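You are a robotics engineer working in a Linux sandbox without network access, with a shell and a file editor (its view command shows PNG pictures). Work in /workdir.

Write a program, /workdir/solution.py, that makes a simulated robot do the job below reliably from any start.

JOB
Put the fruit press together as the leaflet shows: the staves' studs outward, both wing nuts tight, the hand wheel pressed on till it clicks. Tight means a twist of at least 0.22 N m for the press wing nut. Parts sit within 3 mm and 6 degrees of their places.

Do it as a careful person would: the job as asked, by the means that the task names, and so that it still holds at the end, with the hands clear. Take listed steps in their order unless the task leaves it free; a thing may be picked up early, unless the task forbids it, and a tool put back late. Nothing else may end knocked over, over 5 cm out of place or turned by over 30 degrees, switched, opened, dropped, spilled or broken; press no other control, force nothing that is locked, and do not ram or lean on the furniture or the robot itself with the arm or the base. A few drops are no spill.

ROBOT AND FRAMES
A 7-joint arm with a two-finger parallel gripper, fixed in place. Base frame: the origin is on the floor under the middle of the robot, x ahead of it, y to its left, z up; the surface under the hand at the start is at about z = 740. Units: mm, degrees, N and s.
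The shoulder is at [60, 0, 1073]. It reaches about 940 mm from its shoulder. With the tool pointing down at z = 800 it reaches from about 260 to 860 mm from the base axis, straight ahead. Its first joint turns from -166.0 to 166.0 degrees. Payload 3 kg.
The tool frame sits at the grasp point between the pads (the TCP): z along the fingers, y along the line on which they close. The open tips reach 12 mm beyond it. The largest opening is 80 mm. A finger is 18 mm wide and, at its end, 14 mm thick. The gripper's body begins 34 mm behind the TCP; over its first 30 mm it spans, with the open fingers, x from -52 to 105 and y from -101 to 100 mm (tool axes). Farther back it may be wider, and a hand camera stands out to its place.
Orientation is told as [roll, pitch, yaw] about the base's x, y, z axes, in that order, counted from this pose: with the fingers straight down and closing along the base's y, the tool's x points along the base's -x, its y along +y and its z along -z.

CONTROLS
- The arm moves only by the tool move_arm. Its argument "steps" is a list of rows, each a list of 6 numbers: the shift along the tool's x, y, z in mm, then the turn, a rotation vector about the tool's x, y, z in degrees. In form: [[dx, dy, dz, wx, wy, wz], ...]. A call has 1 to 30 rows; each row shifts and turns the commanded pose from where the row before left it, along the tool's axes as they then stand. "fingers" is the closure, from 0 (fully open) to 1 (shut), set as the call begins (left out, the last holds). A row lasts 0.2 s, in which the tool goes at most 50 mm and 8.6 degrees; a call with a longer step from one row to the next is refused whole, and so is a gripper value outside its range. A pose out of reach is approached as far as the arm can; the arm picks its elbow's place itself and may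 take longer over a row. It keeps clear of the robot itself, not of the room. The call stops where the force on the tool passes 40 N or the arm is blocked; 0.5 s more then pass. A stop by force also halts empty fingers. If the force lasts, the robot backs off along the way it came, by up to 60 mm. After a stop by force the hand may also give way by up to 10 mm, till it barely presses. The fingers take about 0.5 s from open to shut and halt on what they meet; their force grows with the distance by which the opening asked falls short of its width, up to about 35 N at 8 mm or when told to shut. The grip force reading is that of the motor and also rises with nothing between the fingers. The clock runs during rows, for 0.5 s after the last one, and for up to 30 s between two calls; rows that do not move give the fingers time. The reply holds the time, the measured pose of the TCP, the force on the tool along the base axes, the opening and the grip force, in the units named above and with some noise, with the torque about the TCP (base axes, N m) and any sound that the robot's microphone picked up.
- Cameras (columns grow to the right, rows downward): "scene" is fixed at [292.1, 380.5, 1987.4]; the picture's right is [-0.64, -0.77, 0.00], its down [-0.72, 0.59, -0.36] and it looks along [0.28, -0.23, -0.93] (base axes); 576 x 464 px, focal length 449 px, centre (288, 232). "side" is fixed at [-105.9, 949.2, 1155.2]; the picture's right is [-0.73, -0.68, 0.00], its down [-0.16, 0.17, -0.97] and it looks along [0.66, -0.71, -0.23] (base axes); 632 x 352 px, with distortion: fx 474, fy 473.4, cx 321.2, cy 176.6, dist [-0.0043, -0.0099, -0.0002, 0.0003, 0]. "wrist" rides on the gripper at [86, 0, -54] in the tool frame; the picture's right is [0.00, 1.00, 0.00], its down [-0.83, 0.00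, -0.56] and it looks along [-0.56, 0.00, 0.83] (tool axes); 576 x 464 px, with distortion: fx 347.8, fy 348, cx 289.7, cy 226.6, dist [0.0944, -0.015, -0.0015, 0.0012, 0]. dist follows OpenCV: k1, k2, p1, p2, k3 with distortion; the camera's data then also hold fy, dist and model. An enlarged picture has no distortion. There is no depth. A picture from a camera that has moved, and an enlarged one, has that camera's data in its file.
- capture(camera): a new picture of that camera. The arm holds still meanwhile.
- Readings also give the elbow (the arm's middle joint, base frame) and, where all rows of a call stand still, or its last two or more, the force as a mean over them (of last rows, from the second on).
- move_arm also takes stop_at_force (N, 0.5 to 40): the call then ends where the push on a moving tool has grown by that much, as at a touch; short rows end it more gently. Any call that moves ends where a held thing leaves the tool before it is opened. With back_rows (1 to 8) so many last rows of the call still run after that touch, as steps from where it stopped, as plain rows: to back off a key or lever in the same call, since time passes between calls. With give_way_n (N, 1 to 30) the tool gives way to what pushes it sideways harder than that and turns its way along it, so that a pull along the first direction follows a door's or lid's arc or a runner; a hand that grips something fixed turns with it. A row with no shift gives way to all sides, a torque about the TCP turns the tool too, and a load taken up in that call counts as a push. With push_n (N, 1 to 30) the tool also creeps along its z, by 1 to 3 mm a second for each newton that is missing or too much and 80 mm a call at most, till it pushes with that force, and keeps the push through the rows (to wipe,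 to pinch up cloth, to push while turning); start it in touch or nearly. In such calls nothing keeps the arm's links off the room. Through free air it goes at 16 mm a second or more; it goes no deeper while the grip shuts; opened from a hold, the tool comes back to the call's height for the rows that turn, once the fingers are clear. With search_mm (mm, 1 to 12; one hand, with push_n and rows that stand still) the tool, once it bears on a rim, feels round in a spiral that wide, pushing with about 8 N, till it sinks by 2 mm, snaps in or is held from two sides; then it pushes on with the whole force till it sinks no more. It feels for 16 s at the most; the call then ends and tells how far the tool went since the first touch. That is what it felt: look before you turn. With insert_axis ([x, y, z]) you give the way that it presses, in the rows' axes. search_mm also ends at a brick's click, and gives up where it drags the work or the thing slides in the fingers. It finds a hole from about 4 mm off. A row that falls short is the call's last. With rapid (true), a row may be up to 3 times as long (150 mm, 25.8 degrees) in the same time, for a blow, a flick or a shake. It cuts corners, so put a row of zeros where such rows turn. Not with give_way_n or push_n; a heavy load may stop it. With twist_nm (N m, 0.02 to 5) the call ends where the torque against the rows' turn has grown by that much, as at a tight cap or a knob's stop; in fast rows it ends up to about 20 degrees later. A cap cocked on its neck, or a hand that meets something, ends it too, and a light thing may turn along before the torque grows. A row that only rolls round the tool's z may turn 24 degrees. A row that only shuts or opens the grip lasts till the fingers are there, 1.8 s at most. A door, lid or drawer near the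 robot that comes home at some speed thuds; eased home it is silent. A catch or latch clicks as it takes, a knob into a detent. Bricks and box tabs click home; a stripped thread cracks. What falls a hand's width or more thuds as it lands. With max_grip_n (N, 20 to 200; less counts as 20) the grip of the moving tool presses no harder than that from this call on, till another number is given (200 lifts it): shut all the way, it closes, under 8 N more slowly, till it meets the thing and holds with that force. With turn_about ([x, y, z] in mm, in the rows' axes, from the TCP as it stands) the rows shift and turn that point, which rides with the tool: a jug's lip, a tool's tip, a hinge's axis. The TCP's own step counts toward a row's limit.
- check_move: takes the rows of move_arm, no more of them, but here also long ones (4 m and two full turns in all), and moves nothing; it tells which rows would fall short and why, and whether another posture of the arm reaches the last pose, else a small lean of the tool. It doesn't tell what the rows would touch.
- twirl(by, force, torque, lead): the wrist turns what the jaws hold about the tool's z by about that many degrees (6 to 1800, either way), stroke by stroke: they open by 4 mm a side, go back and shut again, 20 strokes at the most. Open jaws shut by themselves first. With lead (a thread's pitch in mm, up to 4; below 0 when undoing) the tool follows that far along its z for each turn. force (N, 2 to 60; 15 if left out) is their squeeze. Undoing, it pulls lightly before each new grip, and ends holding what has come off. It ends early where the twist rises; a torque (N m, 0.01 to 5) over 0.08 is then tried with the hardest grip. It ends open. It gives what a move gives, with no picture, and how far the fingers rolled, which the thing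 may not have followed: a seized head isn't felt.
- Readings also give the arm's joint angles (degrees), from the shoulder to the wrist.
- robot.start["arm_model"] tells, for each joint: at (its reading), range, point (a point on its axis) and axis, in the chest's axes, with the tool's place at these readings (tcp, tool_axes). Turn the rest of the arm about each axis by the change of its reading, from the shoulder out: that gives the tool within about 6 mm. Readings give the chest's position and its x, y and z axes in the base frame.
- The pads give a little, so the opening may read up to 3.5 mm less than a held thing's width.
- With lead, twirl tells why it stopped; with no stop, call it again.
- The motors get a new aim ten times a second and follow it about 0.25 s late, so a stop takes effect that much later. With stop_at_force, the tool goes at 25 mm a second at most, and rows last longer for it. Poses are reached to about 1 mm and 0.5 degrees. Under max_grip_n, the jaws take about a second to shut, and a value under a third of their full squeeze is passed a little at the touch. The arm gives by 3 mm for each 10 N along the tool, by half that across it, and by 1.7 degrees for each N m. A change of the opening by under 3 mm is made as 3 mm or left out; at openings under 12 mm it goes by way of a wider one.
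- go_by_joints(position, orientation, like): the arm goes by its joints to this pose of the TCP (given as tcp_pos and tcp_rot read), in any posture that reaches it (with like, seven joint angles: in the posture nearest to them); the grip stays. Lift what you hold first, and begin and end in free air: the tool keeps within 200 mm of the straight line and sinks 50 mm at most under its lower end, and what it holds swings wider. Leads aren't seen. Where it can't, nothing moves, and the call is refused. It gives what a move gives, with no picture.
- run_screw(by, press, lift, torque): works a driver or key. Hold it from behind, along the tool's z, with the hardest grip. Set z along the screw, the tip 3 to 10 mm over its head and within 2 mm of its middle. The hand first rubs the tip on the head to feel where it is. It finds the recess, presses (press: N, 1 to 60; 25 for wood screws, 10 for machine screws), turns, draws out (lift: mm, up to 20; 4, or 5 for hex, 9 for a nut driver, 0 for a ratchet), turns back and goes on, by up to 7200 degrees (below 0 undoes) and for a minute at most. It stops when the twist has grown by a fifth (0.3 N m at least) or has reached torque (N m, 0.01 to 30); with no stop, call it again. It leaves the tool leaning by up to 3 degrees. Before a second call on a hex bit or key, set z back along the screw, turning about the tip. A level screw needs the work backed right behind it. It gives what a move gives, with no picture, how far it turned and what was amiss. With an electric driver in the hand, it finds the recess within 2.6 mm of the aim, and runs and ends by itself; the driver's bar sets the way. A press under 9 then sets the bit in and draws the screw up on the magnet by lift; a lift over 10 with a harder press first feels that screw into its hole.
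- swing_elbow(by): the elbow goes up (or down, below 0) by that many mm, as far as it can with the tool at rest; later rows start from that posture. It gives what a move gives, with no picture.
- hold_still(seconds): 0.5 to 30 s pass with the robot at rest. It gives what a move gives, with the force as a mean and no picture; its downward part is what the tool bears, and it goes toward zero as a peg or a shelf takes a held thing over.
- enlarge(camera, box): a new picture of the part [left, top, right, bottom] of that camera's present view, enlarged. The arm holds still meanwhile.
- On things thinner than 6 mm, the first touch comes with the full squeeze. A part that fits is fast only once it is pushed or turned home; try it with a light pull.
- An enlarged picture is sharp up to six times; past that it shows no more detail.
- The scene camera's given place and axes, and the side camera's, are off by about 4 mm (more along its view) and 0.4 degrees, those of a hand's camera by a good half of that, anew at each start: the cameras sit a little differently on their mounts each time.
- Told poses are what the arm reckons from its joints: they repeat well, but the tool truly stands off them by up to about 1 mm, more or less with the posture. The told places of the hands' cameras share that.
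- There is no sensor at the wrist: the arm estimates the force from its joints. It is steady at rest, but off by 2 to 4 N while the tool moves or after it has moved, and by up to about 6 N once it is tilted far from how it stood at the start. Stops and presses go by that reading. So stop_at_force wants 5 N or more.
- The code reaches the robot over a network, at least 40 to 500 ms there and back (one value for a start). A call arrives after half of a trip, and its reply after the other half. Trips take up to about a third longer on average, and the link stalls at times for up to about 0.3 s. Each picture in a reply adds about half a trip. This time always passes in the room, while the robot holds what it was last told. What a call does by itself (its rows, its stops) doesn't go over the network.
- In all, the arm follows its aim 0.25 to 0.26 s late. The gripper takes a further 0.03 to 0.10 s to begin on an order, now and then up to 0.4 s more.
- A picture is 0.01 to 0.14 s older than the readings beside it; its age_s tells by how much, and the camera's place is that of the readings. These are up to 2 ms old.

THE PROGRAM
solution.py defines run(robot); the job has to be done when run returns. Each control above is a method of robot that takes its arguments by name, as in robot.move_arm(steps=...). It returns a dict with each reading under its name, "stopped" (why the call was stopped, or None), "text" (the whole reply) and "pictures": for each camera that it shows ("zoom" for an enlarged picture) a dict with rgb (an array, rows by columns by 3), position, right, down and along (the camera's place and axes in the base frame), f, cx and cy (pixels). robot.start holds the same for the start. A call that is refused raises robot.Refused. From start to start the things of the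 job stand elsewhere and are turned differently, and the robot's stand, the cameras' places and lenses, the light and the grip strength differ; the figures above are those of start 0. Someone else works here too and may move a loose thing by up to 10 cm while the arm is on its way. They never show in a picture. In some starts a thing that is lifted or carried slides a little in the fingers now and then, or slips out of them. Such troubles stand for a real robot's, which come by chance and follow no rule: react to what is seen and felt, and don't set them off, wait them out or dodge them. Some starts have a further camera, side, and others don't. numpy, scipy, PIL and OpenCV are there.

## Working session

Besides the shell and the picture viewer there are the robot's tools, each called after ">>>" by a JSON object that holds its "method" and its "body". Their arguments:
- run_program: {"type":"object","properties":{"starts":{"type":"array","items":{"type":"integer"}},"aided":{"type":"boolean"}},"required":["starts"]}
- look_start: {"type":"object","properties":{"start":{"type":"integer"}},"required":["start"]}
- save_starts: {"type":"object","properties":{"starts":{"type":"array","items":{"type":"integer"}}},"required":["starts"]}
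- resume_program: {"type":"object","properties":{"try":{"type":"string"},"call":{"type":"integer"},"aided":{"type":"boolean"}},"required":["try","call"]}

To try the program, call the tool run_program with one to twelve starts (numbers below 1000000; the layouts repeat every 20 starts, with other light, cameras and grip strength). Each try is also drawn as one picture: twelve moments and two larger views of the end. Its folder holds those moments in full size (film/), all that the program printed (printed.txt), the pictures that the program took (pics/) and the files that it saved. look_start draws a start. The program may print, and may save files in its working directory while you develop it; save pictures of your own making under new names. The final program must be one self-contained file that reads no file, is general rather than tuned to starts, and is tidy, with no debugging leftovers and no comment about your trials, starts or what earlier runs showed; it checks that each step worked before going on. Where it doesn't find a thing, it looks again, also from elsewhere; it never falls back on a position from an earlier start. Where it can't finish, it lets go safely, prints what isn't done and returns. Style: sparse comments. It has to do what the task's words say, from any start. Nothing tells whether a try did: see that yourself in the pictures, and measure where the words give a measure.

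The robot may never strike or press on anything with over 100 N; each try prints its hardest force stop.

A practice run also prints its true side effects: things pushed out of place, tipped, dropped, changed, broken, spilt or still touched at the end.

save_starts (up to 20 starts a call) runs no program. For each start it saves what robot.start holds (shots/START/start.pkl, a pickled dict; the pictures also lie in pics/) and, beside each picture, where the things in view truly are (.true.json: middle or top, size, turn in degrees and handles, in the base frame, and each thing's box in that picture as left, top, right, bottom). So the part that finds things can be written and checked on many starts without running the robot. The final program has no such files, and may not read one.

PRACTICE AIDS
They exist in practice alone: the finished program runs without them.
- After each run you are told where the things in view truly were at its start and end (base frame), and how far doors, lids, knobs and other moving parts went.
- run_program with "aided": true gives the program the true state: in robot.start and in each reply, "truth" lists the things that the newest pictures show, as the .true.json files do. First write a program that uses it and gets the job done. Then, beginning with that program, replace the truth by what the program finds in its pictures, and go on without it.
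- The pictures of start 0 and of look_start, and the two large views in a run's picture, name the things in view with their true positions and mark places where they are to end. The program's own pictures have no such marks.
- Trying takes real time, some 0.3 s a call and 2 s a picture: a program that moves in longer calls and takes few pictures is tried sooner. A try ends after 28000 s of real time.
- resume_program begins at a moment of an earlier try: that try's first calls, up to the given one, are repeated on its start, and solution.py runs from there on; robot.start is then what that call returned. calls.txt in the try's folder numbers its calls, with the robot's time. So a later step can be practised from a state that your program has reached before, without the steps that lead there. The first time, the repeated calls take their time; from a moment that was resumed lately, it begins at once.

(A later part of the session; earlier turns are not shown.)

```bash
cd /workdir; sed -n 1,290p dev/p7_job.py
```

```text
# ---------------------------------------------------------------- looking and handling

TABLE, ABOVE = 740.0, 45.0


class Worker:
    def __init__(self, robot):
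        self.robot, self.arm, self.camera = robot, Arm(robot), Camera(robot.start)
        self.world = World(TABLE)
        self.planner = Planner(self.world, self.arm)
        self.held = self.in_hand = self.move = None

    @property
    def base(self):
        return self.world.all(press)[0].T

    def picture(self, points=None):
        """A view of the wrist camera, enlarged round the points if there are any."""
        plain = self.camera.plain
        if points is not None:
            plain.told = self.arm.pose @ self.camera.mount
            uv = plain.project(points)[0]
            half = plain.size / 2 * np.clip((np.ptp(uv, axis=0) + 50) / plain.size, 0.25, 1).max()
            middle = np.clip((uv.min(0) + uv.max(0)) / 2, half, plain.size - half)
        if points is None or half[0] > 0.42 * plain.size[0]:
            reply = self.robot.capture(camera="wrist")
        else:
            reply = self.robot.enlarge(camera="wrist", box=[int(v) for v in (*(middle - half), *(middle + half))])
        return View(self.camera, self.arm.opening, reply["pictures"].get("zoom") or reply["pictures"]["wrist"])

    def go(self, T, q, opening=None):
        arm = self.arm
        riders = finger_points(arm.opening, opening or arm.opening)[::3]
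        if self.held:
            riders = np.vstack([riders, apply(self.in_hand, self.held.shape.sparse)])
        relief = Relief(self.world, self.held)
        way = self.planner.route(arm.pose, arm.q, T, q, riders, relief) or self.planner.route(arm.pose, arm.q, T, q, riders, relief, 0.4)
        if not way:
            raise Blocked("there is no free way")
        up, across, q_top, down = way
        followed = arm.kin.track(arm.q, up + across)
        by_rows = followed is not None and arm.kin.strays(followed[-1], q_top) < 7
        arm.stopped = False
        there = arm.through(up + across if by_rows else up) and by_rows and arm.kin.strays(arm.q, q_top) < 12
        if not (there or arm.stopped or arm.travel(down[0], q_top) or arm.stopped):
            say("REFUSED jump") #dev
            arm.through(across[np.argmin([gap(arm.pose, P)[0] for P in across]):])
        if not arm.stopped and (len(down) > 1 or opening is not None):
            path = [P for A, B in zip([arm.pose, *down[1:]], down[1:] or [T]) for P in line(A, B, 20 if B[2, 3] < T[2, 3] + 40 else 49)]
            arm.follow(path + [T] * max(0, 2 - len(path)), opening)
        if arm.stopped or gap(arm.pose, T)[0] > 8:
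            say("MET", arm.pose[:3, 3], T[:3, 3], arm.q, q_top) #dev
            arm.shift(Z * 30, 10)
            raise Blocked("the arm didn't get there")

    def sweep(self, azimuth, height, turned):
        """Views of the whole table, from a near and a far row."""
        views, kin = [], self.arm.kin
        stations = [(a, 380, 520, 0) for a in (-42, -14, 14, 42)] + [(a, 650, 690, 180) for a in (36, 12, -12, -36)]
        if self.arm.pose[2, 3] < TABLE + 330:
            self.arm.through(self.planner.rise(self.arm.pose, self.arm.q, TABLE + 380)[0][1:])
        for angle, radius, seen, spin in stations:
            out, foot = toward(azimuth + angle + turned), kin.shoulder * (1, 1, 0) + Z * TABLE
            tools = [aimed(foot + out * (radius - draw) + Z * height, foot + out * seen, heading(out) + spin) @ inv(self.camera.mount)
                     for draw in range(0, 200, 20)]
            q, ok = kin.posture(tools)
            if ok.any() and self.arm.jump(tools[ok.argmax()], q[ok.argmax()]):
                views.append(self.picture())
        return views

    def survey(self):
        """Finds the press and everything round it."""
        world, camera, views = self.world, self.camera, []
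        ahead = np.array([*self.arm.pose[:2, 3], TABLE])
        score, T = search(PRESS, UPRIGHT, [camera.plain], ahead, 550, 1)[0]
        for azimuth in np.array((0, 60, -60)) + heading((T[:3, 3] if score > 0.3 else ahead) - self.arm.kin.shoulder):
            views = self.sweep(azimuth, 490, 0)
            camera.table = table_shade([v.rgb for v in views])
            score, T = search(PRESS, UPRIGHT, views, self.arm.kin.shoulder * (1, 1, 0) + toward(azimuth) * 600 + Z * TABLE, 450, 1)[0]
            if score > 0.45:
                break
        else:
            raise Trouble("the press wasn't found")
        base = Thing(press, fit(PRESS, T, views, (20, 20, 0.05, 0.05, 0.05, 10), (9, 7, 5, 4, 3, 2, 1.5, 1, 1), calibrate=True)[0])
        world.things.append(base)
        for kind in (leaflet, basket):
            world.seek_backdrop(kind, views + [Camera(self.robot.start, "scene").plain])
        for kind in [rack] + LOOSE:
            world.seek(kind, views, apply(base.T, X * -70), 700)
        say("survey", score, azimuth, [(t.kind.name, round(getattr(t, "q", 0), 2)) for t in world.things]) #dev
        close = []
        for side in (90, 180, 270):
            with contextlib.suppress(Blocked):
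                self.go(*self.planner.viewpoint(base, 300, camera.mount, unit(toward(azimuth + side) + 1.2 * Z)))
                close.append(self.picture(apply(base.T, PRESS.hull.corners)))
        base.T, quality = fit(PRESS, base.T, views + close, (5, 5, 0.05, 0.05, 0.05, 2), (3, 2, 1.5, 1, 0.7), world.screens(base.centre, base), calibrate=True)
        say("press", quality, base.T[:3, 3], rotvec(base.T[:3, :3]), camera.error[:3, 3], rotvec(camera.error[:3, :3])) #dev
        for thing in world.things[1:]:
            if thing.kind not in (leaflet, basket):
                thing.T = fit(thing.shape, thing.T, views, thing.kind.doubt, (3, 1.5, 1), world.screens(thing.centre, thing))[0]
                world.settle(thing, thing.centre + Z)

    def search_all(self):
        """Looks over the table again for whatever is missing."""
        for height, turned in ((470, 6), (430, -8), (500, 14)):
            missing = [kind for kind in LOOSE if len(self.world.all(kind)) < kind.count]
            if missing:
                views = self.sweep(heading(self.base[:3, 3] - self.arm.kin.shoulder), height, turned)
                for kind in missing:
                    self.world.seek(kind, views, apply(self.base, X * -70), 700)

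    def find_again(self, thing):
        """Forgets a thing that isn't where it was and looks for it, first nearby."""
        say("LOST", thing.kind.name, thing.centre) #dev
        world, views = self.world, []
        for side in (Z, toward(heading(thing.centre) + 120) + 2 * Z, toward(heading(thing.centre) - 120) + 2 * Z):
            world.things.remove(thing) if thing in world.things else None
            self.go(*self.planner.viewpoint(thing, 340, self.camera.mount, side))
            views.append(self.picture())
            if len(views) > 1:
                world.seek(thing.kind, views, thing.centre, 220)
                if len(world.all(thing.kind)) == thing.kind.count:
                    return
        self.search_all()

    def inspect(self, thing):
        """A good look at a thing from above; tells whether it is there."""
        side = unit((self.arm.kin.shoulder - thing.centre) * (1, 1, 0))
        if thing.kind is stave:
            side = thing.T[:3, 1] * np.sign(side @ thing.T[:3, 1])
        side = Z + 0.7 * side * (thing.centre[2] > TABLE + 45)
        self.go(*self.planner.viewpoint(thing, 170 + 1.3 * thing.shape.radius, self.camera.mount, side))
        if self.world.refit(thing, self.picture(apply(thing.T, thing.shape.hull.corners))):
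            return True
        self.find_again(thing)
        return False

    def lower(self, level, slow, force=7.0):
        """Straight down to a level, the last millimetres by feel; returns how far above it the tool stopped."""
        arm = self.arm
        if arm.pose[2, 3] > level + slow + 5:
            arm.shift(Z * (level + slow - arm.pose[2, 3]), 30)
        arm.shift(Z * (level - arm.pose[2, 3]), 2.5, stop_at_force=force)
        say("lower", arm.pose[2, 3] - level, arm.force, bool(arm.reply["stopped"])) #dev
        return arm.pose[2, 3] - level

    def take(self, thing, move):
        """Grips a thing; tells whether it is held as planned."""
        arm, grip, before = self.arm, move.grip, thing.rest
        thing.failed.append(move.tool)
        self.go(moved(move.tool, Z * ABOVE), move.q, grip.opening)
        if not self.world.refit(thing, self.picture(apply(thing.T, thing.shape.hull.corners))):
            self.find_again(thing)
            return False
        check(thing) #dev
        tool = self.planner.retake(thing, move, before)
        if tool is None:
            say("replan") #dev
            return False
        arm.through([moved(tool, Z * ABOVE), moved(tool, Z * 20)], step=15)
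        arm.shift((tool - arm.pose)[:3, 3], 3, stop_at_force=7)
        say("down", (arm.pose - tool)[:3, 3], arm.force, bool(arm.reply["stopped"])) #dev
        if arm.pose[2, 3] < tool[2, 3] + 2.5:
            arm.grip(0)
            say("gripped", arm.opening, grip.width, arm.reply["gripper_force"], arm.force) #dev
            if max(0.7, grip.width - 4) < arm.opening < grip.width + 1.5:
                seen = inv(arm.pose) @ thing.T
                spot = apply(grip.G, Z * 5)
                turned = pose(R=align(seen[:3, :3] @ grip.G[:3, 1], Y) @ seen[:3, :3])
                self.in_hand = moved(turned, apply(seen, spot) * (1, 0, 1) - apply(turned, spot))
                self.held, self.move, arm.width, thing.views, thing.failed = thing, move, arm.opening, [], []
                return True
            arm.grip(max(grip.opening, arm.opening + 6))
        thing.known = False
        arm.shift(Z * ABOVE)
        return False

    def recover(self):
        """Looks for the part that has slipped out of the fingers."""
        thing, self.held = self.held, None
        say("SLIP", thing.kind.name, self.arm.pose[:3, 3]) #dev
        thing.T, thing.known = self.arm.pose @ self.in_hand, False
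        thing.T = moved(thing.T, Z * (TABLE + 20 - thing.centre[2]))
        self.find_again(thing)

    def see_held(self, view):
        """Measures how the part sits in the fingers; it is taken to have slid or swung only if that matches clearly better."""
        thing, before = self.held, view.tool @ self.in_hand
        swings = [moved(about(view.tool[:3, 3], rot(view.tool[:3, 1] * angle)) @ before, Z * -drop)
                  for angle, drop in ((0, 0), (0, 4.5), (0, 9), (5, 2), (-5, 2))]
        trials = [(before, roll, (2, 0.5, 2, 1.5, 0.1, 1.5), 0.04) for roll in thing.kind.rolls]
        trials += [(T, np.eye(4), (3, 0.5, 3, 1.5, 5, 1.5), 0) for T in swings]
        found = []
        for start, roll, doubt, trust in trials:
            T, quality = fit(thing.shape, start @ roll, [view], doubt, (5, 3, 1.5, 0.8, 0.5), frame=view.tool)
            found.append((quality + trust, T @ inv(roll)))
        quality, T = max(found, key=lambda f: f[0])
        d = inv(view.tool) @ T @ inv(self.in_hand) #dev
        say("in hand", thing.kind.name, "%.2f" % quality, d[:3, 3], rotvec(d[:3, :3]), "".join("%3.0f" % (100 * f[0]) for f in found)) #dev
        keep(self, thing, view, before) #dev
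        if quality > 0.25:
            self.in_hand = inv(view.tool) @ T
        thing.T = view.tool @ self.in_hand
        check(thing) #dev

    def let_go(self):
        thing, self.held = self.held, None
        thing.T = self.arm.pose @ self.in_hand
        self.arm.grip(self.move.grip.opening)
        self.arm.shift(Z * ABOVE, step=20)

    def carry(self, thing, move, height):
        """Takes a thing and brings it to a height over its goal."""
        say("MOVE", thing.kind.name, thing.centre, "cost %.1f" % move.cost, "w", move.grip.width, "G", move.grip.G[:3, 3], move.grip.G[:3, 2], "z", move.tool[:3, 2], "->", move.goal[:3, 3], move.goal[:3, 2]) #dev
        if not self.take(thing, move):
            return False
        self.arm.through([moved(self.arm.pose, Z * 2), moved(self.arm.pose, Z * 25)], step=15)
        self.go(moved(move.goal @ move.grip.G, Z * height), move.goal_q)
        return True

    def set_down(self, goal):
        """Sets the held part on the table, from just over its place."""
        thing = self.held
        self.see_held(self.picture(apply(self.arm.pose @ self.in_hand, thing.shape.hull.corners)))
        tool = goal @ inv(self.in_hand)
        self.arm.through([moved(tool, Z * 20), moved(tool, Z * 4)], step=20)
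        self.lower(tool[2, 3] - 2, 6, 5)
        self.let_go()
        thing.known, thing.trail = angle_between(thing.T[:3, 2], Z) < 5, []
        if thing.T[2, 2] > 0.85:
            thing.T = flat(*thing.T[:2, 3], TABLE, heading(thing.T[:, 0]))

    def put_away(self):
        """Frees the hand of what it holds, at a clear place."""
        arm, grip = self.arm, Grip(inv(self.in_hand), self.move.grip.width, 0, False, True)
        self.held.T = arm.pose @ self.in_hand
        say("PUT AWAY", self.held.kind.name) #dev
        move = self.planner.relay(self.held, [Move(grip, arm.pose, arm.q, 0)])
        if not move:
            raise Blocked(f"there is no place for the {self.held.kind.name}")
        self.go(moved(move.goal @ grip.G, Z * 20), move.goal_q)
        self.set_down(move.goal)

    def empty_hand(self):
        if self.arm.width:
            try:
                self.put_away()
            except Blocked:
                thing = self.held
                self.lower(TABLE, 400, 6)
                self.let_go()
                thing.known = False
        elif self.held:
            self.recover()

    def drag(self, thing, move):
        """Slides a thing along the table."""
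        arm, slide = self.arm, move.goal @ inv(thing.T)
        thing.trail.append(thing.centre)
        say("DRAG", thing.kind.name, thing.centre, "%.1f" % move.cost, "to", apply(slide, thing.centre), rotvec(slide[:3, :3])[2], move.tool[:3, 2], bool(move.grip)) #dev
        if move.grip:
            if self.take(thing, move):
                arm.through([moved(slide @ arm.pose, Z)], 5, stop_at_force=18)
                self.let_go()
        else:
            self.go(moved(move.tool, Z * ABOVE), move.q, 0)
            if self.lower(move.tool[2, 3] - 6, 14, 5) < 12:
                arm.shift(Z * -2.5)
                start = arm.pose
                say("pressed", arm.force) #dev
                arm.through([slide @ moved(start, Z * -1.5)], 5, stop_at_force=22)
                say("dragged", arm.pose[:3, 3] - start[:3, 3], arm.force) #dev
                thing.T = arm.pose @ inv(start) @ thing.T
            arm.shift(Z * ABOVE)
        thing.views, thing.known = [], False

    def free_up(self, things, places=None, depth=2):
        """Does one thing that makes one of the things easier to take; tells whether there was anything to try."""
        planner = self.planner
        for thing in things:
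            if not thing.known and not self.inspect(thing):
                return True
            if move := planner.relay(thing, planner.lifts(thing), places):
                if self.carry(thing, move, 20):
                    self.set_down(move.goal)
                return True
        for thing in things if depth else ():
            if self.free_up(planner.hindrances(thing, lambda t: planner.relay(t, planner.lifts(t))), None, depth - 1):
                return True
        for thing in things:
```

```bash
cd /workdir; sed -n 290,545p dev/p7_job.py; cat dev/p2_parts.py
```

```text
        for thing in things:
            lure = planner.lure(thing)
            move = planner.drag(thing, lure)
            if not move and depth and self.free_up(planner.hindrances(thing, lambda t: planner.drag(t, lure)), None, depth - 1):
                return True
            if move := move or len(thing.trail) < 12 and planner.drag(thing, lure, -50):
                self.drag(thing, move)
                return True
        return False

    def fetch(self, kind, goals, height):
        """Gets a loose part of a kind into a grip that can set it at one of the goals, and holds it over that."""
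        planner = self.planner
        for _ in range(16):
            if all(t.placed for t in self.world.all(kind)):
                self.search_all()
            loose = sorted((t for t in self.world.all(kind) if not t.placed), key=planner.effort)
            if not loose:
                raise Trouble(f"a {kind.name} wasn't found")
            thing = loose[0]
            if not thing.known and not self.inspect(thing):
                continue
            if thing.views: check(thing) #dev
            if move := planner.bring(thing, [m for m in planner.lifts(thing) if m.grip.final], goals, hover=height):
                if self.carry(thing, move, height):
                    return
            elif not self.free_up(loose, goals):
                break
        raise Trouble(f"no {kind.name} could be taken")


# ---------------------------------------------------------------- the job

HOVER, TIGHT = 10.0, 0.75
OFFSETS = [np.zeros(3), np.zeros(3), X, -X, Y, -Y]


class Job(Worker):
    def aim_at(self, goal, reference, engage):
        """The tool pose that puts the held part at the goal, from one picture of both."""
        low = apply(moved(goal, Z * engage), self.held.shape.hull.corners * (1, 1, 0.3))
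        view = self.picture(np.vstack([low, apply(reference.T, reference.shape.hull.corners)]) if self.held.kind is stave else None)
        self.see_held(view)
        others = self.world.screens(reference.centre, reference)
        T, quality = fit(reference.shape, reference.T, [view], (1, 1, 0.5, 0.05, 0.05, 0.3), (2, 1, 0.6, 0.4), others, frame=pose(goal[:3, 3]))
        seen = T @ inv(reference.T) @ goal if quality > 0.2 else goal
        say("target", reference.kind.name, "%.2f" % quality, seen[:3, 3] - goal[:3, 3], rotvec(seen[:3, :3] @ goal[:3, :3].T)) #dev
        return seen @ inv(self.in_hand)

    def insert(self, goal, engage, reference):
        """Lowers the held part onto its place, which it enters engage mm before it is home."""
        arm, thing = self.arm, self.held
        for offset in OFFSETS:
            tool = moved(self.aim_at(goal, reference, engage), offset)
            if Relief(self.world, thing).gaps(tool[None], BODY_POINTS, 1.5)[0, 0] < 1:
                break
            tool = moved(tool, Dev.off) #dev
            arm.home_in(moved(tool, Z * (engage + 5)), self.in_hand[:3, 3])
            level, enough = tool[2, 3], np.clip(engage / 2 - 1, 3, 8)
            if self.lower(level - 1, engage + 15, 8) > 2.5 and abs(arm.pose[2, 3] - level - engage) > 3:
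                self.lower(level - 1, engage + 15, 14)
            if enough < arm.pose[2, 3] - level < engage + 6 and thing.kind is not nut:
                start = arm.pose #dev
                arm.follow([arm.pose] * 2, push_n=10, search_mm=2.5, insert_axis=(-arm.pose[2, :3]).tolist())
                say("searched", (arm.pose - start)[:3, 3], gap(arm.pose, start)[1], arm.force) #dev
                if arm.pose[2, 3] - level < engage - 2:
                    self.lower(level - 1, engage + 15, 10)
            if arm.pose[2, 3] - level < enough:
                say("IN", thing.kind.name, (arm.pose @ self.in_hand - goal)[:3, 3]) #dev
                return
            arm.through([moved(tool, Z * (engage + HOVER))], step=10)
        raise Blocked(f"the {thing.kind.name} doesn't go in")

    def seated(self, thing, goal):
        """Looks whether a part that was let go sits at its place."""
        thing.T, others = goal, self.world.screens(goal[:3, 3], thing)
        views, corners = [], apply(goal, thing.shape.hull.corners)
        outside = heading(goal[:3, 1] if thing.kind is stave else self.arm.kin.shoulder - thing.centre)
        for side in (None, 50, -50):
            if side:
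                self.go(*self.planner.viewpoint(thing, 260, self.camera.mount, toward(outside + side) + Z))
            views.append(self.picture(corners))
            T, quality = fit(thing.shape, goal, views, (1.5, 1.5, 5, 3, 3, 4), (7, 4, 2, 1, 0.7), others)
            off = norm((apply(T, thing.shape.centre) - thing.centre) / (4, 4, 3)), angle_between(T[:3, 2], Z)
            say("seated", thing.kind.name, "%.2f" % quality, apply(T, thing.shape.centre) - thing.centre, off[1], stud_sign(T, views, others) if thing.kind is stave else "") #dev
            if quality > 0.25 and off[0] < 1 and off[1] < 4 and (thing.kind is not stave or stud_sign(T, views, others) > 0.15):
                thing.placed = True
                check(thing) #dev
                checkpoint(self) #dev
                return True
        thing.T, thing.known = T, False
        return False

    def plain_fit(self, goal, engage, reference):
        self.insert(goal, engage, reference)
        self.let_go()
        return goal

    def centred_fit(self, goal, engage, reference):
        """Sets a part on that has play, and shifts it till it is seen from above to be in the middle."""
        arm, thing = self.arm, self.held
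        self.insert(goal, engage, reference)
        tool = arm.pose
        for _ in range(4):
            self.let_go()
            thing.T = goal
            self.go(*self.planner.viewpoint(thing, 280, self.camera.mount))
            view = self.picture(apply(reference.T, reference.shape.hull.corners))
            (seen, quality), (under, _) = (fit(t.shape, t.T, [view], (2, 2, 0.3, 0.1, 0.1, 1), (4, 2, 1, 0.6), self.world.screens(t.centre, t))
                                           for t in (thing, reference))
            miss = (under @ inv(reference.T) @ goal - seen)[:3, 3] * (1, 1, 0)
            say("centre", "%.2f %.2f" % (quality, _), miss, (seen - goal)[:3, 3]) #dev
            if norm(miss) < 1.6 or norm(miss) > 5 or quality < 0.4:
                break
            self.go(moved(tool, Z * ABOVE), self.move.goal_q, self.move.grip.opening)
            arm.through([moved(tool, Z * 20), tool], step=10)
            arm.grip(0)
            self.held, tool = thing, moved(tool, 0.85 * miss)
            arm.through([tool], step=1)
        else:
            self.let_go()
        return goal

    def screw_fit(self, goal, engage, reference):
        """Starts a nut by its wing tips and then tightens it."""
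        arm, thing = self.arm, self.held
        back = arm.q[6] + 100
        goal = goal @ turn(Z * back)
        arm.roll(-back)
        self.insert(goal, engage, reference)
        start, axis = arm.pose, apply(arm.pose @ self.in_hand, Z * 6)
        arm.follow([pose(Z * -k / 20) @ about(axis, rot(Z * -8 * k)) @ start for k in range(1, 26)])
        self.held = None
        arm.grip(54)
        tight = self.tighten(np.array([*axis[:2], self.base[2, 3] + NUT_SEAT + 27]))
        goal = flat(*goal[:2, 3], self.base[2, 3] + NUT_SEAT, heading(arm.pose[:, 0]) + 45)
        arm.roll(-20)
        arm.shift(Z * ABOVE, step=20)
        if not tight and self.seated(thing, goal):
            raise Trouble("a wing nut doesn't get tight")
        return goal

    def tighten(self, over):
        """Drives a nut's wings round with the fingers' edges, half a turn a stroke; tells whether the twist has risen."""
        arm = self.arm
        centre = pose(over, rot(Z * (heading(arm.pose[:, 1]) - 90 + 148)) @ DOWN)
        for _ in range(18):
            arm.grip(54)
            arm.through([centre @ turn(Z * arm.rolled(centre))], step=5)
            arm.roll(-102 - arm.rolled(centre))
            arm.grip(24)
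            twist = 0
            log = [] #dev
            for _ in range(20):
                if arm.rolled(centre) > 99 or gap(arm.pose, centre)[0] > 6:
                    break
                arm.roll(min(102 - arm.rolled(centre), 10 if twist > 0.3 else 34))
                twist = abs(arm.reply["wrist_torque"][2])
                log.append(twist) #dev
                if twist > TIGHT: say("stroke TIGHT", np.array(log) * 10, arm.force) #dev
                if twist > TIGHT:
                    return True
            say("stroke", np.array(log) * 10, arm.force) #dev
        return False

    def click_fit(self, goal, engage, reference):
        arm = self.arm
        arm.heard.clear()
        self.insert(goal, engage, reference)
        for force, step in ((24, 1.2), (34, 1.2), (39, 1.2), (39, 4)):
            level = arm.pose[2, 3] #dev
            arm.shift(Z * -35, step, stop_at_force=force)
            say("push", arm.pose[2, 3] - level, arm.force, arm.heard) #dev
            if any(word in line for line in arm.heard for word in ("snap", "click")):
                self.let_go()
                return moved(goal, Z * -1.3)
        self.let_go()
        raise Trouble("the hand wheel doesn't click")

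    def install(self, kind, place, yaws, engage, reference, fix):
        """Fetches a part and fixes it at a place on the press, till it is seen to sit there."""
        goals = [self.base @ place @ turn(Z * yaw) for yaw in yaws]
        for _ in range(12):
            try:
                self.empty_hand()
                self.fetch(kind, goals, engage + HOVER)
                thing = self.held
                if self.seated(thing, fix(self.move.goal, engage, self.world.all(reference)[0])):
                    return
            except (Slip, Blocked) as trouble:
                say("BLOCKED", trouble) #dev
                print(f"Trying again: {trouble}.")
        raise Trouble(f"the {kind.name} doesn't stay in its place")

    def steps(self):
        """The leaflet's steps, each with its name."""
        plain, round_about = self.plain_fit, range(0, 360, 15)
        yield "stave ring", (ring, pose(Z * RING_SEAT), range(0, 360, 45), 10.4, press, plain)
        for k, angle in enumerate((22.5, -22.5, 67.5, -67.5, 112.5, -112.5, 157.5, -157.5), 1):
            yield f"stave {k}", (stave, flat(0, 0, STAVE_SEAT, angle - 90) @ pose(Y * SLOT_RADIUS), [0], 18, ring, plain)
        yield "hoop", (hoop, pose(Z * HOOP_SEAT), (0, 180), 22.5, press, self.centred_fit)
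        for k, post in enumerate(POSTS, 1):
            yield f"sleeve {k}", (sleeve, pose((*post, SLEEVE_SEAT)), round_about, POST_TOP - SLEEVE_SEAT, press, plain)
        yield "yoke", (yoke, pose(Z * YOKE_SEAT), (90, 270), POST_TOP - YOKE_SEAT - 27, press, plain)
        for k, post in enumerate(POSTS, 1):
            yield f"wing nut {k}", (nut, pose((*post, POST_TOP - 8)), round_about, 8, yoke, self.screw_fit)
        yield "hand wheel", (wheel, pose(Z * WHEEL_SEAT), range(0, 360, 90), 18, yoke, self.click_fit)

    def awkward(self):
        """The loose parts that will be hard to take when their turn comes."""
        world, built, gone, found = self.world, [], [], []
        for kind, steps in itertools.groupby(self.steps(), lambda step: step[1][0]):
            parts, loose = [Thing(kind, self.base @ step[1][1] @ turn(Z * step[1][2][0])) for step in steps], [t for t in world.loose() if t.kind is kind]
            for thing in loose:
                with world.supposing([t for t in gone + loose if t is not thing], built + parts * (kind is stave)):
                    found += [thing] * (bool(thing.trail) or len(self.planner.lifts(thing)) < 4)
            built, gone = built + parts, gone + loose
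        return sorted(found, key=self.planner.effort)

    def prepare(self):
        """Brings forward whatever the growing press would put out of reach."""
        for _ in range(50):
            try:
                self.empty_hand()
                if not self.free_up(self.awkward()):
                    return
            except (Slip, Blocked) as trouble:
                say("BLOCKED", trouble) #dev
                print(f"Trying again: {trouble}.")

    def leave(self):
        """Lets go of whatever is held and lifts the hand clear."""
        arm = self.arm
        with contextlib.suppress(Trouble):
            if arm.width:
                self.empty_hand()
        arm.through(self.planner.rise(arm.pose, arm.q, max(arm.pose[2, 3] + 70, TABLE + 250))[0][1:])


def run(robot):
    job = Job(robot)
    steps = list(job.steps())
    try:
        job.survey()
        job.prepare()
        while steps:
            say("STEP", steps[0][0]) #dev
            job.install(*steps[0][1])
            steps.pop(0)
        print("The press is put together.")
    except (Trouble, robot.Refused) as trouble:
        say("TROUBLE", trouble) #dev
        print(f"Stopped because {trouble}. Not done: {', '.join(name for name, _ in steps)}.")
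    job.leave()
# ---------------------------------------------------------------- the parts (origin under the middle, z up)

POSTS = [(0, -112), (0, 112)]
POST_TOP, SLOT_RADIUS = 208.3, 57.2
RING_SEAT, STAVE_SEAT, HOOP_SEAT, SLEEVE_SEAT, YOKE_SEAT, NUT_SEAT, WHEEL_SEAT = 40.0, 44.0, 121.5, 52.4, 150.7, 192.7, 231.5
BENCH = (-350, 100), (-580, 580)  # well within the table top, from the press that is screwed to it
O = (0, 0)

PRESS = Shape(
    [lathe([(88, 32), (88, 38.5)], 32), *wall([(82.8, 38), (87.8, 38), (87.8, 49.4), (82.8, 49.4)], 32),
     *[lathe([(14.2, 11), (14.2, 50.3)], at=at) for at in POSTS], *around(block(7, (86, 100), (30, 44)), 2),
     block((-121, -85), 4.5, (22, 38))],
    [block(95, 135, (0, 11.3)), lathe([(52.7, 38), (52.7, 44.2), (49.6, 48.9)], 8),
     *[lathe([(4, 50), (4, POST_TOP - 1), (3, POST_TOP)], 16, at) for at in POSTS]],
    [(5, 12.3, (x, y), 1) for x in (-80.5, 80.5) for y in (-121, 121)], "red", 4)

_wedge = np.array([rot(Z * 22.5) @ (a, -w, z) for w, z in ((18.2, 0), (18.2, 20), (19.2, 22)) for a in (52.45, 62)])
RING = Shape(wall([(48.75, 0), (52.45, 0), (52.45, 20), (51.55, 22), (48.75, 22)])
             + wall([(62, 0), (65.6, 0), (65.6, 22), (63, 22), (62, 20)])
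             + around(np.vstack([_wedge, _wedge * (1, -1, 1), [(67.1, 0, 0), (67.1, 0, 22)]]), 8))
STAVE = Shape([stack([(16.5, 4.5, 0), (18, 4.5, 1.7), (18, 4.5, 95.3), (15.2, 1.6, 100)])],
              [block(4.8, (4, 9), (70, 77.5))], tint="wood", step=2)
HOOP = Shape(wall([(62.5, 0), (66.3, 0), (66.3, 18), (62.5, 18)]) + around(block((69, 96), 3.8, (0, 18)), 2))
SLEEVE = Shape([lathe([(11, 0), (11, 125)])], marks=[(5, 125, O, 1)], tint="black")
YOKE = Shape([block(126, 13, (27, 42)), lathe([(16, 20), (16, 48.6)])],
             [lathe([(47, 0), (47, 12)], 32), lathe([(6, 10), (6, 76.5)], 12), lathe([(8.7, 76), (8.7, 80.5)], 16),
              stack([(4.5, 4.5, 80), (4.5, 4.5, 96.5), (3.4, 3.4, 98.6)])],
             [(4.5, 42, (x, 0), 1) for x in (-112, 112)], "red")
_wing = np.array([(x, y, z) for x, z in ((7, 2), (21.5, 11.3), (21.5, 22), (15.8, 24.8), (7, 12.1)) for y in (-2.5, 2.5)])
NUT = Shape([lathe([(9, 0), (9, 12)]), *around(_wing, 2)], marks=[(4.3, 12, O, 1), (4.3, 0, O, -1)], tint="brass", step=1.5)
WHEEL = Shape([*wall([(35.8, 0), (44.8, 0), (44.8, 7.5), (35.8, 7.5)], 24), *around(block((10, 38), 3, (0, 6)), 4),
               stack([(12.3, 12.3, 0), (12.3, 12.3, 26.5), (9.5, 9.5, 30)])], tint="black")

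_pocket = around(block((6, 11.6), 25.3, (7, 28.3)), 2) + around(block(11.6, (19.6, 25.3), (7, 28.3)), 2)
RACK = Shape([block((-173, 25), 119.5, (0, 8))] + [p + (x, 56.9 * k, 0) for p in _pocket for x in (-125, -65) for k in (-1.5, -0.5, 0.5, 1.5)],
             tint="brown", step=5)
LEAFLET = Shape([np.array([(x, y, z) for x, z in ((0, 0), (160, 263), (165, 260), (5, 0)) for y in (-205, 205)])], tint="paper", step=10)
BASKET = Shape([stack([(102, 152, 0), (120, 170, 138)])], tint="wicker", step=10)


# Balls that cover the wrist and the forearm: back from the wrist, along its axis, share of the way to the flange, radius.
ARM_BALLS = [(0, -3, 0, 54), (0, 38, 0, 55), (0, 80, 0, 54), (0, 0, 0.5, 55), (52, 78, 0, 43), (100, 72, 0, 46),
             (150, 45, 0, 60), (210, 5, 0, 62), (270, 0, 0, 62), (330, 0, 0, 65)]


def hand(opening):
    """The gripper's solids in the tool frame; the fingers come first."""
    g = opening / 2
    finger = np.vstack([block(9, (g, g + 14), (12, -8)), block(10.5, (g, g + 27), (-36,))])
    camera = np.array([(x, y, z) for x, z in ((105, -44), (92, -46), (70, -60), (30, -95), (30, -112), (108, -112)) for y in (-14, 14)])
    return around(finger, 2) + [stack([(19, 102, -34), (19, 102, -64), (30, 104, -100), (32, 104, -132)]), camera,
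                                block((-52, 0), 17, (-112, -43)), lathe([(50, -130), (50, -275), (38, -297)], 12), block((0, 90), 26, (-156, -105))]
```

```bash
cd /workdir; cat dev/d_x.py; cat dev/d_base.py; cat dev/lg.sh; wc -l runs/035_start*/log.txt; grep -E "STEP|searched|IN |LOST|BLOCKED|roll|in hand|seated|TROUBLE|SLIP|replan|gripped" runs/035_start2/log.txt | cut -c1-150
```

```text
def main(robot):
    job=Job(Proxy(robot)); job.survey(); S=dict(job.steps())
    for name,off in (('stave ring',(3.2,0,0)),('stave 1',(3.3,1,0)),('stave 8',(0,3,0)),('sleeve 1',(2.6,0,0)),('sleeve 2',(0,2.6,0)),('yoke',(2,1,0)),('hand wheel',(2.5,0,0))):
        say('STEP',name); Dev.off=np.array(off,float)
        A=job.aim_at; n=[0]
        def aim(*a):
            n[0]+=1
            if n[0]>1: Dev.off=np.zeros(3)
            return Job.aim_at(job,*a)
        job.aim_at=aim
        job.install(*S[name])
    Dev.off=np.zeros(3)
    t=min(job.world.all(nut),key=job.planner.effort); job.inspect(t)
    m=job.planner.lifts(t)[0]; m=job.planner.bring(t,[m],[moved(t.rest,Z*0.5)])
    job.carry(t,m,20); job.set_down(m.goal@turn(Z*5))
    job.inspect(t); check(t); say('roll',t.T[2,0],len(job.planner.lifts(t)))
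    for o in job.world.all(nut):
        if o is not t: o.placed=True
    job.install(*S['wing nut 1'][:-1],job.plain_fit)

# ---- dev
import time, pickle, traceback, os
np.set_printoptions(precision=1, suppress=True, linewidth=200)
class Dev: out=None; t0=time.time(); calls=0; clock=0; truth=[]; npic=0; ck=0; off=np.zeros(3)
def say(*x):
    if Dev.out: print('%.0f c%d p%d'%(Dev.clock,Dev.calls,Dev.npic),*['%.2f'%v if isinstance(v,float) else v for v in x],file=Dev.out,flush=True)
def check(thing):
    c=[t for t in Dev.truth if t['name'].endswith(thing.kind.name)]
    if c:
        t=min(c,key=lambda t:norm(t['centre']-thing.centre))
        say('   truth',thing.kind.name,'err',thing.centre-t['centre'],'tilt %.1f/%s'%(angle_between(thing.T[:3,2],Z),t['tilt']),'yaw %.1f'%wrap(heading(thing.T[:3,0])+180-t['yaw']))
def keep(job,thing,view,before):
    c=[t for t in Dev.truth if t['name'].endswith(thing.kind.name)]
    if c: pickle.dump(dict(kind=thing.kind.name,before=before,told=view.told,f=view.f,middle=view.middle,jpg=cv2.imencode('.png',view.rgb)[1],opening=job.arm.opening,error=job.camera.error,table=job.camera.table,mount=job.camera.mount,final=job.move.grip.final,truth=min(c,key=lambda t:norm(t['centre']-thing.centre))),open('held%d.pkl'%Dev.calls,'wb'))
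def checkpoint(job):
    Dev.ck+=1
    st=dict(things=[(t.kind.name,t.T,t.placed) for t in job.world.things],error=job.camera.error,table=job.camera.table,start=Dev.start,calls=Dev.calls,q=job.arm.q,pose=job.arm.pose)
    pickle.dump(st,open('ck%d.pkl'%Dev.calls,'wb')); say('CHECKPOINT',Dev.calls)
class Proxy:
    def __init__(s,r,start=None): s.r=r; s.start=start or r.start; s.Refused=r.Refused; Dev.start={k:(v if k!='pictures' else {n:v[n] for n in ('wrist','scene') if n in v}) for k,v in s.start.items()}
    def __getattr__(s,n):
        f=getattr(s.r,n)
        def g(**k):
            d=f(**k); Dev.calls+=1; Dev.clock=d.get('clock',Dev.clock)
            if d.get('pictures'): Dev.npic+=1; t=d.get('truth',[]); Dev.truth=t['things'] if isinstance(t,dict) else t
            extra=[l for l in d['text'].split('\n') if l.split(':')[0] not in ('clock','tcp_pos','tcp_rot','force','wrist_torque','opening','gripper_force','joint angles','elbow','chest position','chest axes','mean force','truth',"joints allow a turn about the tool's z of") and not d.get('pictures')]
            extra=[l for l in extra if 'changed by as much as was asked' not in l and 'so far' not in l]
            if extra: say('   TEXT',n,' / '.join(extra)[:260])
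            return d
        return g
def restore(robot,path):
    st=pickle.load(open(path,'rb')); job=Job(Proxy(robot,st['start'])); K={k.name:k for k in LOOSE+[press,rack,leaflet,basket]}
    for n,T,placed in st['things']: job.world.things.append(Thing(K[n],T)); job.world.things[-1].placed=placed
    job.camera.error,job.camera.table=st['error'],st['table']
    job.arm.note(robot.start); Dev.calls=st['calls']; return job
_run=run
def run(robot):
    Dev.out=open('log.txt','w'); Dev.t0=time.time()
    try: main(robot)
    except Exception: say('EXC',traceback.format_exc()); print('EXC',traceback.format_exc()[-300:])
    import resource; say('END',time.time()-Dev.t0,'cpu',time.process_time(),'MB',resource.getrusage(0).ru_maxrss//1024)
def main(robot): _run(Proxy(robot))
#!/bin/bash
# lg.sh RUN from to [pattern]: log lines between two call numbers
awk -v a=$2 -v b=$3 '{c=substr($2,2)+0; if(c>=a&&c<=b)print}' /workdir/runs/$1/log.txt | grep -v "home\|CHECKP\|orient\|TEXT move_arm stops so far: [0-9]*, the hardest at [0-9]* N$" | grep "${4:-.}" | tr -s ' ' | cut -c1-${W:-190} | head -${N:-45}
  222 runs/035_start2/log.txt
  235 runs/035_start3/log.txt
  457 total
63 c22 p11 STEP stave ring
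78 c30 p13 gripped 16.20 16.85 30.50 [-1.1  0.4  1.7]
86 c35 p14 in hand ring 0.75 [0.  0.4 0.3] [ 0.  0. -0.]  75 71 52 38 53 71
90 c37 p14 IN ring [0.1 0.2 1.9]
93 c40 p15 seated ring 0.78 [-1.   0.2  0. ] 0.16 
93 c40 p15 STEP stave 1
110 c49 p17 gripped 8.30 9 30.90 [0.1 0.4 2. ]
116 c54 p18 in hand stave 0.90 [-0.7  0.2 -0.4] [-0.3 -0.   0.5]  90 84 82 74 67 86
137 c59 p18 searched [ -3.   -0.9 -18.3] 0.87 [-0.3 -2.5  0.7]
138 c60 p18 IN stave [-1.1  0.6  0.2]
140 c63 p19 seated stave 0.76 [0.  0.  0.8] 0.07 1.0
140 c63 p19 STEP stave 8
159 c72 p21 gripped 35.10 36 31.20 [ 0.3 -0.4  0.9]
168 c77 p22 in hand stave 0.65 [-1.3  0.3  0.8] [-0.3  0.  -0.2]  65 61 60 39 61 61
185 c87 p23 gripped 8.80 9 30.90 [-1.3 -0.5  0.7]
192 c92 p24 in hand stave 0.86 [ 0.1  0.2 -0.4] [-0.   0.   0.6]  86 82 77 67 68 81
197 c94 p24 IN stave [-1.1  0.4  0.6]
199 c97 p25 seated stave 0.78 [-0.2 -0.5  0.4] 0.14 1.0
199 c97 p25 STEP sleeve 1
212 c106 p27 gripped 21.40 22 30.80 [ 1.  -0.9  2.4]
218 c110 p28 in hand sleeve 0.72 [-1.2  0.2  0.9] [-0.6 -0.   0.2]  72 69 57 55 69 67
240 c115 p28 searched [ 2.4  1.7 -2.4] 1.12 [-4.1 -0.2  8. ]
243 c118 p29 in hand sleeve 0.70 [-1.1 -0.  -2.2] [-0.9  1.2  0.1]  63 70 60 56 61 61
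262 c124 p29 IN sleeve [-1.1  2.6  0.7]
265 c127 p30 seated sleeve 0.60 [ 0.4  0.1 -0. ] 0.19 
265 c127 p30 STEP sleeve 2
277 c136 p32 gripped 21.40 22 31.30 [-0.4  0.9  0.4]
283 c140 p33 in hand sleeve 0.75 [-0.4  0.4  0.5] [-0.3 -0.  -0.1]  75 73 72 64 73 72
301 c146 p33 IN sleeve [0.4 2.2 0.3]
304 c149 p34 seated sleeve 0.60 [-0.3  0.4 -0.6] 0.76 
304 c149 p34 STEP yoke
316 c157 p36 gripped 9.00 9 30.70 [-0.5 -2.7  1.9]
322 c161 p37 in hand yoke 0.75 [-0.2  0.3 -0.4] [-0.1  0.  -0. ]  75 71 71 71 71 71
332 c166 p37 searched [ -0.5  -2.4 -22.2] 0.32 [-1.7  0.8 -2.3]
335 c169 p38 in hand yoke 0.70 [-0.3  0.1  0.3] [-0.1  1.5 -0.3]  66 70 70 70 70 70
342 c173 p38 IN yoke [ 1.2 -1.1 -0.2]
345 c176 p39 seated yoke 0.73 [ 1.2 -1.2 -0.5] 0.22 
345 c176 p39 STEP hand wheel
356 c184 p41 gripped 24.60 24.60 31.00 [-0.7 -1.9  1. ]
364 c188 p42 in hand hand wheel 0.66 [-1.1  0.3  0.6] [-0.5 -0.  -0.2]  66 62 62 48 61 62
375 c192 p42 searched [ -3.7   0.5 -17. ] 0.45 [ 0.2 -0.5  2.6]
376 c193 p42 IN hand wheel [-1.3 -1.2 -0.6]
381 c197 p43 seated hand wheel 0.63 [-0.  -1.3  0.3] 0.49 
395 c206 p45 gripped 42.80 43 30.80 [-0.3 -1.2  1.9]
398 c209 p46 in hand wing nut 0.85 [-0.1  0.4  0.4] [ 0.  -0.  -0.3]  85 54 50 81 81 63 81 81
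405 c215 p47 roll 0.29 54
414 c221 p48 gripped 41.90 43 30.70 [-0.4 -1.2  0.6]
421 c226 p49 in hand wing nut 0.67 [-0.4  0.2 -0.2] [ 0.3 -0.  -0.7]  47 67 37 49 49  3 41 50
439 c238 p51 gripped 42.70 43 31.50 [0.5 0.  2. ]
447 c243 p52 in hand wing nut 0.82 [ 0.2  0.4 -0.2] [-0.2  0.  -0.5]  82 48 49 78 78 73 79 78
451 c247 p53 in hand wing nut 0.80 [ 0.1  0.  -0.1] [-0.   0.  -0.1]  80 48 49 76 76 71 77 76
457 c253 p54 in hand wing nut 0.79 [ 0. -0. -0.] [-0.1  0.  -0.1]  79 46 49 75 75 69 75 75
462 c259 p55 in hand wing nut 0.82 [-0. -0.  0.] [-0.1  0.   0. ]  82 47 49 78 78 73 78 78
466 c261 p55 IN wing nut [-1.2 -0.2  0.8]
468 c264 p56 seated wing nut 0.73 [-0.4 -0.3  0.6] 0.18 
```

```bash
cd /workdir; grep -E "STEP|searched|IN |LOST|BLOCKED|roll|seated|TROUBLE|SLIP|replan" runs/035_start3/log.txt | cut -c1-130; sed -n '/c226 p49/,$p' runs/035_start2/log.txt | grep -v "CHECKP" | grep -E "lower|target|truth|home" | cut -c1-130 | tail -30
```

```text
61 c22 p11 STEP stave ring
89 c40 p14 IN ring [1.4 0.  2.1]
91 c43 p15 seated ring 0.76 [-0.8 -0.5 -0.8] 0.11 
91 c43 p15 STEP stave 1
131 c63 p19 LOST stave [ 517.7 -154.3  790. ]
203 c99 p26 searched [-1.5  0.8 -0.5] 0.90 [ 0.1 -2.4  7.9]
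211 c105 p27 IN stave [-0.8 -0.4  0.2]
213 c108 p28 seated stave 0.76 [-0.1 -0.1 -0.1] 0.07 1.0
213 c108 p28 STEP stave 8
283 c142 p33 searched [-1.8  0.1 -1.4] 1.24 [ 1.  -1.5  7.1]
288 c146 p34 IN stave [-1.2 -0.9 -0.1]
290 c149 p35 seated stave 0.74 [-1.1  0.2 -0.4] 0.12 1.0
290 c149 p35 STEP sleeve 1
327 c169 p38 searched [ -1.3   0.3 -68.6] 1.65 [-0.5 -0.6  0.6]
328 c170 p38 IN sleeve [ 0.4  0.9 -1.1]
330 c173 p39 seated sleeve 0.60 [-0.7 -0.4 -1. ] 0.23 
330 c173 p39 STEP sleeve 2
375 c190 p42 searched [ -1.5  -2.4 -79.9] 0.66 [-0.6 -0.1 -0.2]
382 c192 p42 IN sleeve [-0.6 -1.  -2.5]
384 c195 p43 seated sleeve 0.48 [-0.5 -1.  -1.3] 0.25 
384 c195 p43 STEP yoke
409 c211 p46 searched [ -1.7  -0.4 -32.4] 0.58 [-1.9 -0.5 -3.5]
410 c212 p46 IN yoke [ 0.8  0.5 -0.9]
412 c215 p47 seated yoke 0.75 [ 0.7 -0.1 -1.1] 0.46 
412 c215 p47 STEP hand wheel
445 c234 p50 searched [ -4.    0.  -16.5] 0.11 [-0.2 -1.4 -1.5]
446 c235 p50 IN hand wheel [-0.7  0.2 -0.5]
452 c239 p51 seated hand wheel 0.57 [ 0.   1.1 -0.7] 0.67 
474 c257 p55 roll 0.29 56
516 c288 p60 IN wing nut [-1.6 -0.5 -0.2]
518 c291 p61 seated wing nut 0.74 [-0.9 -0.7 -0.3] 0.19 
421 c226 p49    truth wing nut err [0.9 0.7 0.3] tilt 22.5/22 yaw 164.6
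424 c228 p49 lower 2.31 [-0.6  1.   0.8] True
429 c232 p50    truth wing nut err [ 0.1 -0.4  0.4] tilt 0.2/0 yaw -179.9
433 c235 p51    truth wing nut err [0.8 0.2 0.4] tilt 0.0/0 yaw -179.9
447 c243 p52    truth wing nut err [0.4 0.4 0.3] tilt 0.4/0 yaw -179.7
447 c243 p52 target yoke 0.57 [ 0.7 -0.7 -0.5] [-0.   0.   0.1]
448 c244 p52 home [ 0.2 -0.3 -1.7] 0.22
450 c245 p52 lower 9.86 [-1.1 -0.5  2. ] True
451 c247 p53    truth wing nut err [ 0.2  0.5 -0.4] tilt 0.2/0 yaw -180.0
451 c247 p53 target yoke 0.60 [ 0.5 -0.9 -0.5] [-0.   0.   0.1]
453 c248 p53 home [ 0.   0.5 -1.8] 0.21
454 c249 p53 home [ 0.4 -0.6 -0.7] 0.21
456 c251 p53 lower 10.08 [-1.3 -0.6  0.7] True
457 c253 p54    truth wing nut err [ 0.1  0.4 -0.2] tilt 0.2/0 yaw -179.6
457 c253 p54 target yoke 0.62 [ 0.4 -0.5 -0.5] [-0.   0.   0.2]
458 c254 p54 home [ 0.6 -0.5 -1.8] 0.37
459 c255 p54 home [-0.4  0.2 -1.2] 0.37
462 c257 p54 lower 10.59 [-0.5 -1.3  2.3] True
462 c259 p55    truth wing nut err [0.3 0.3 0. ] tilt 0.5/1 yaw 180.0
462 c259 p55 target yoke 0.63 [ 0.6 -0.5 -0.5] [-0.   0.   0.2]
464 c260 p55 home [-0.1  0.1 -2.4] 0.34
466 c261 p55 lower 2.31 [-0.2 -0.9  1.7] True
468 c264 p56    truth wing nut err [ 1.1  0.9 -0.3] tilt 0.0/0 yaw -179.0
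```

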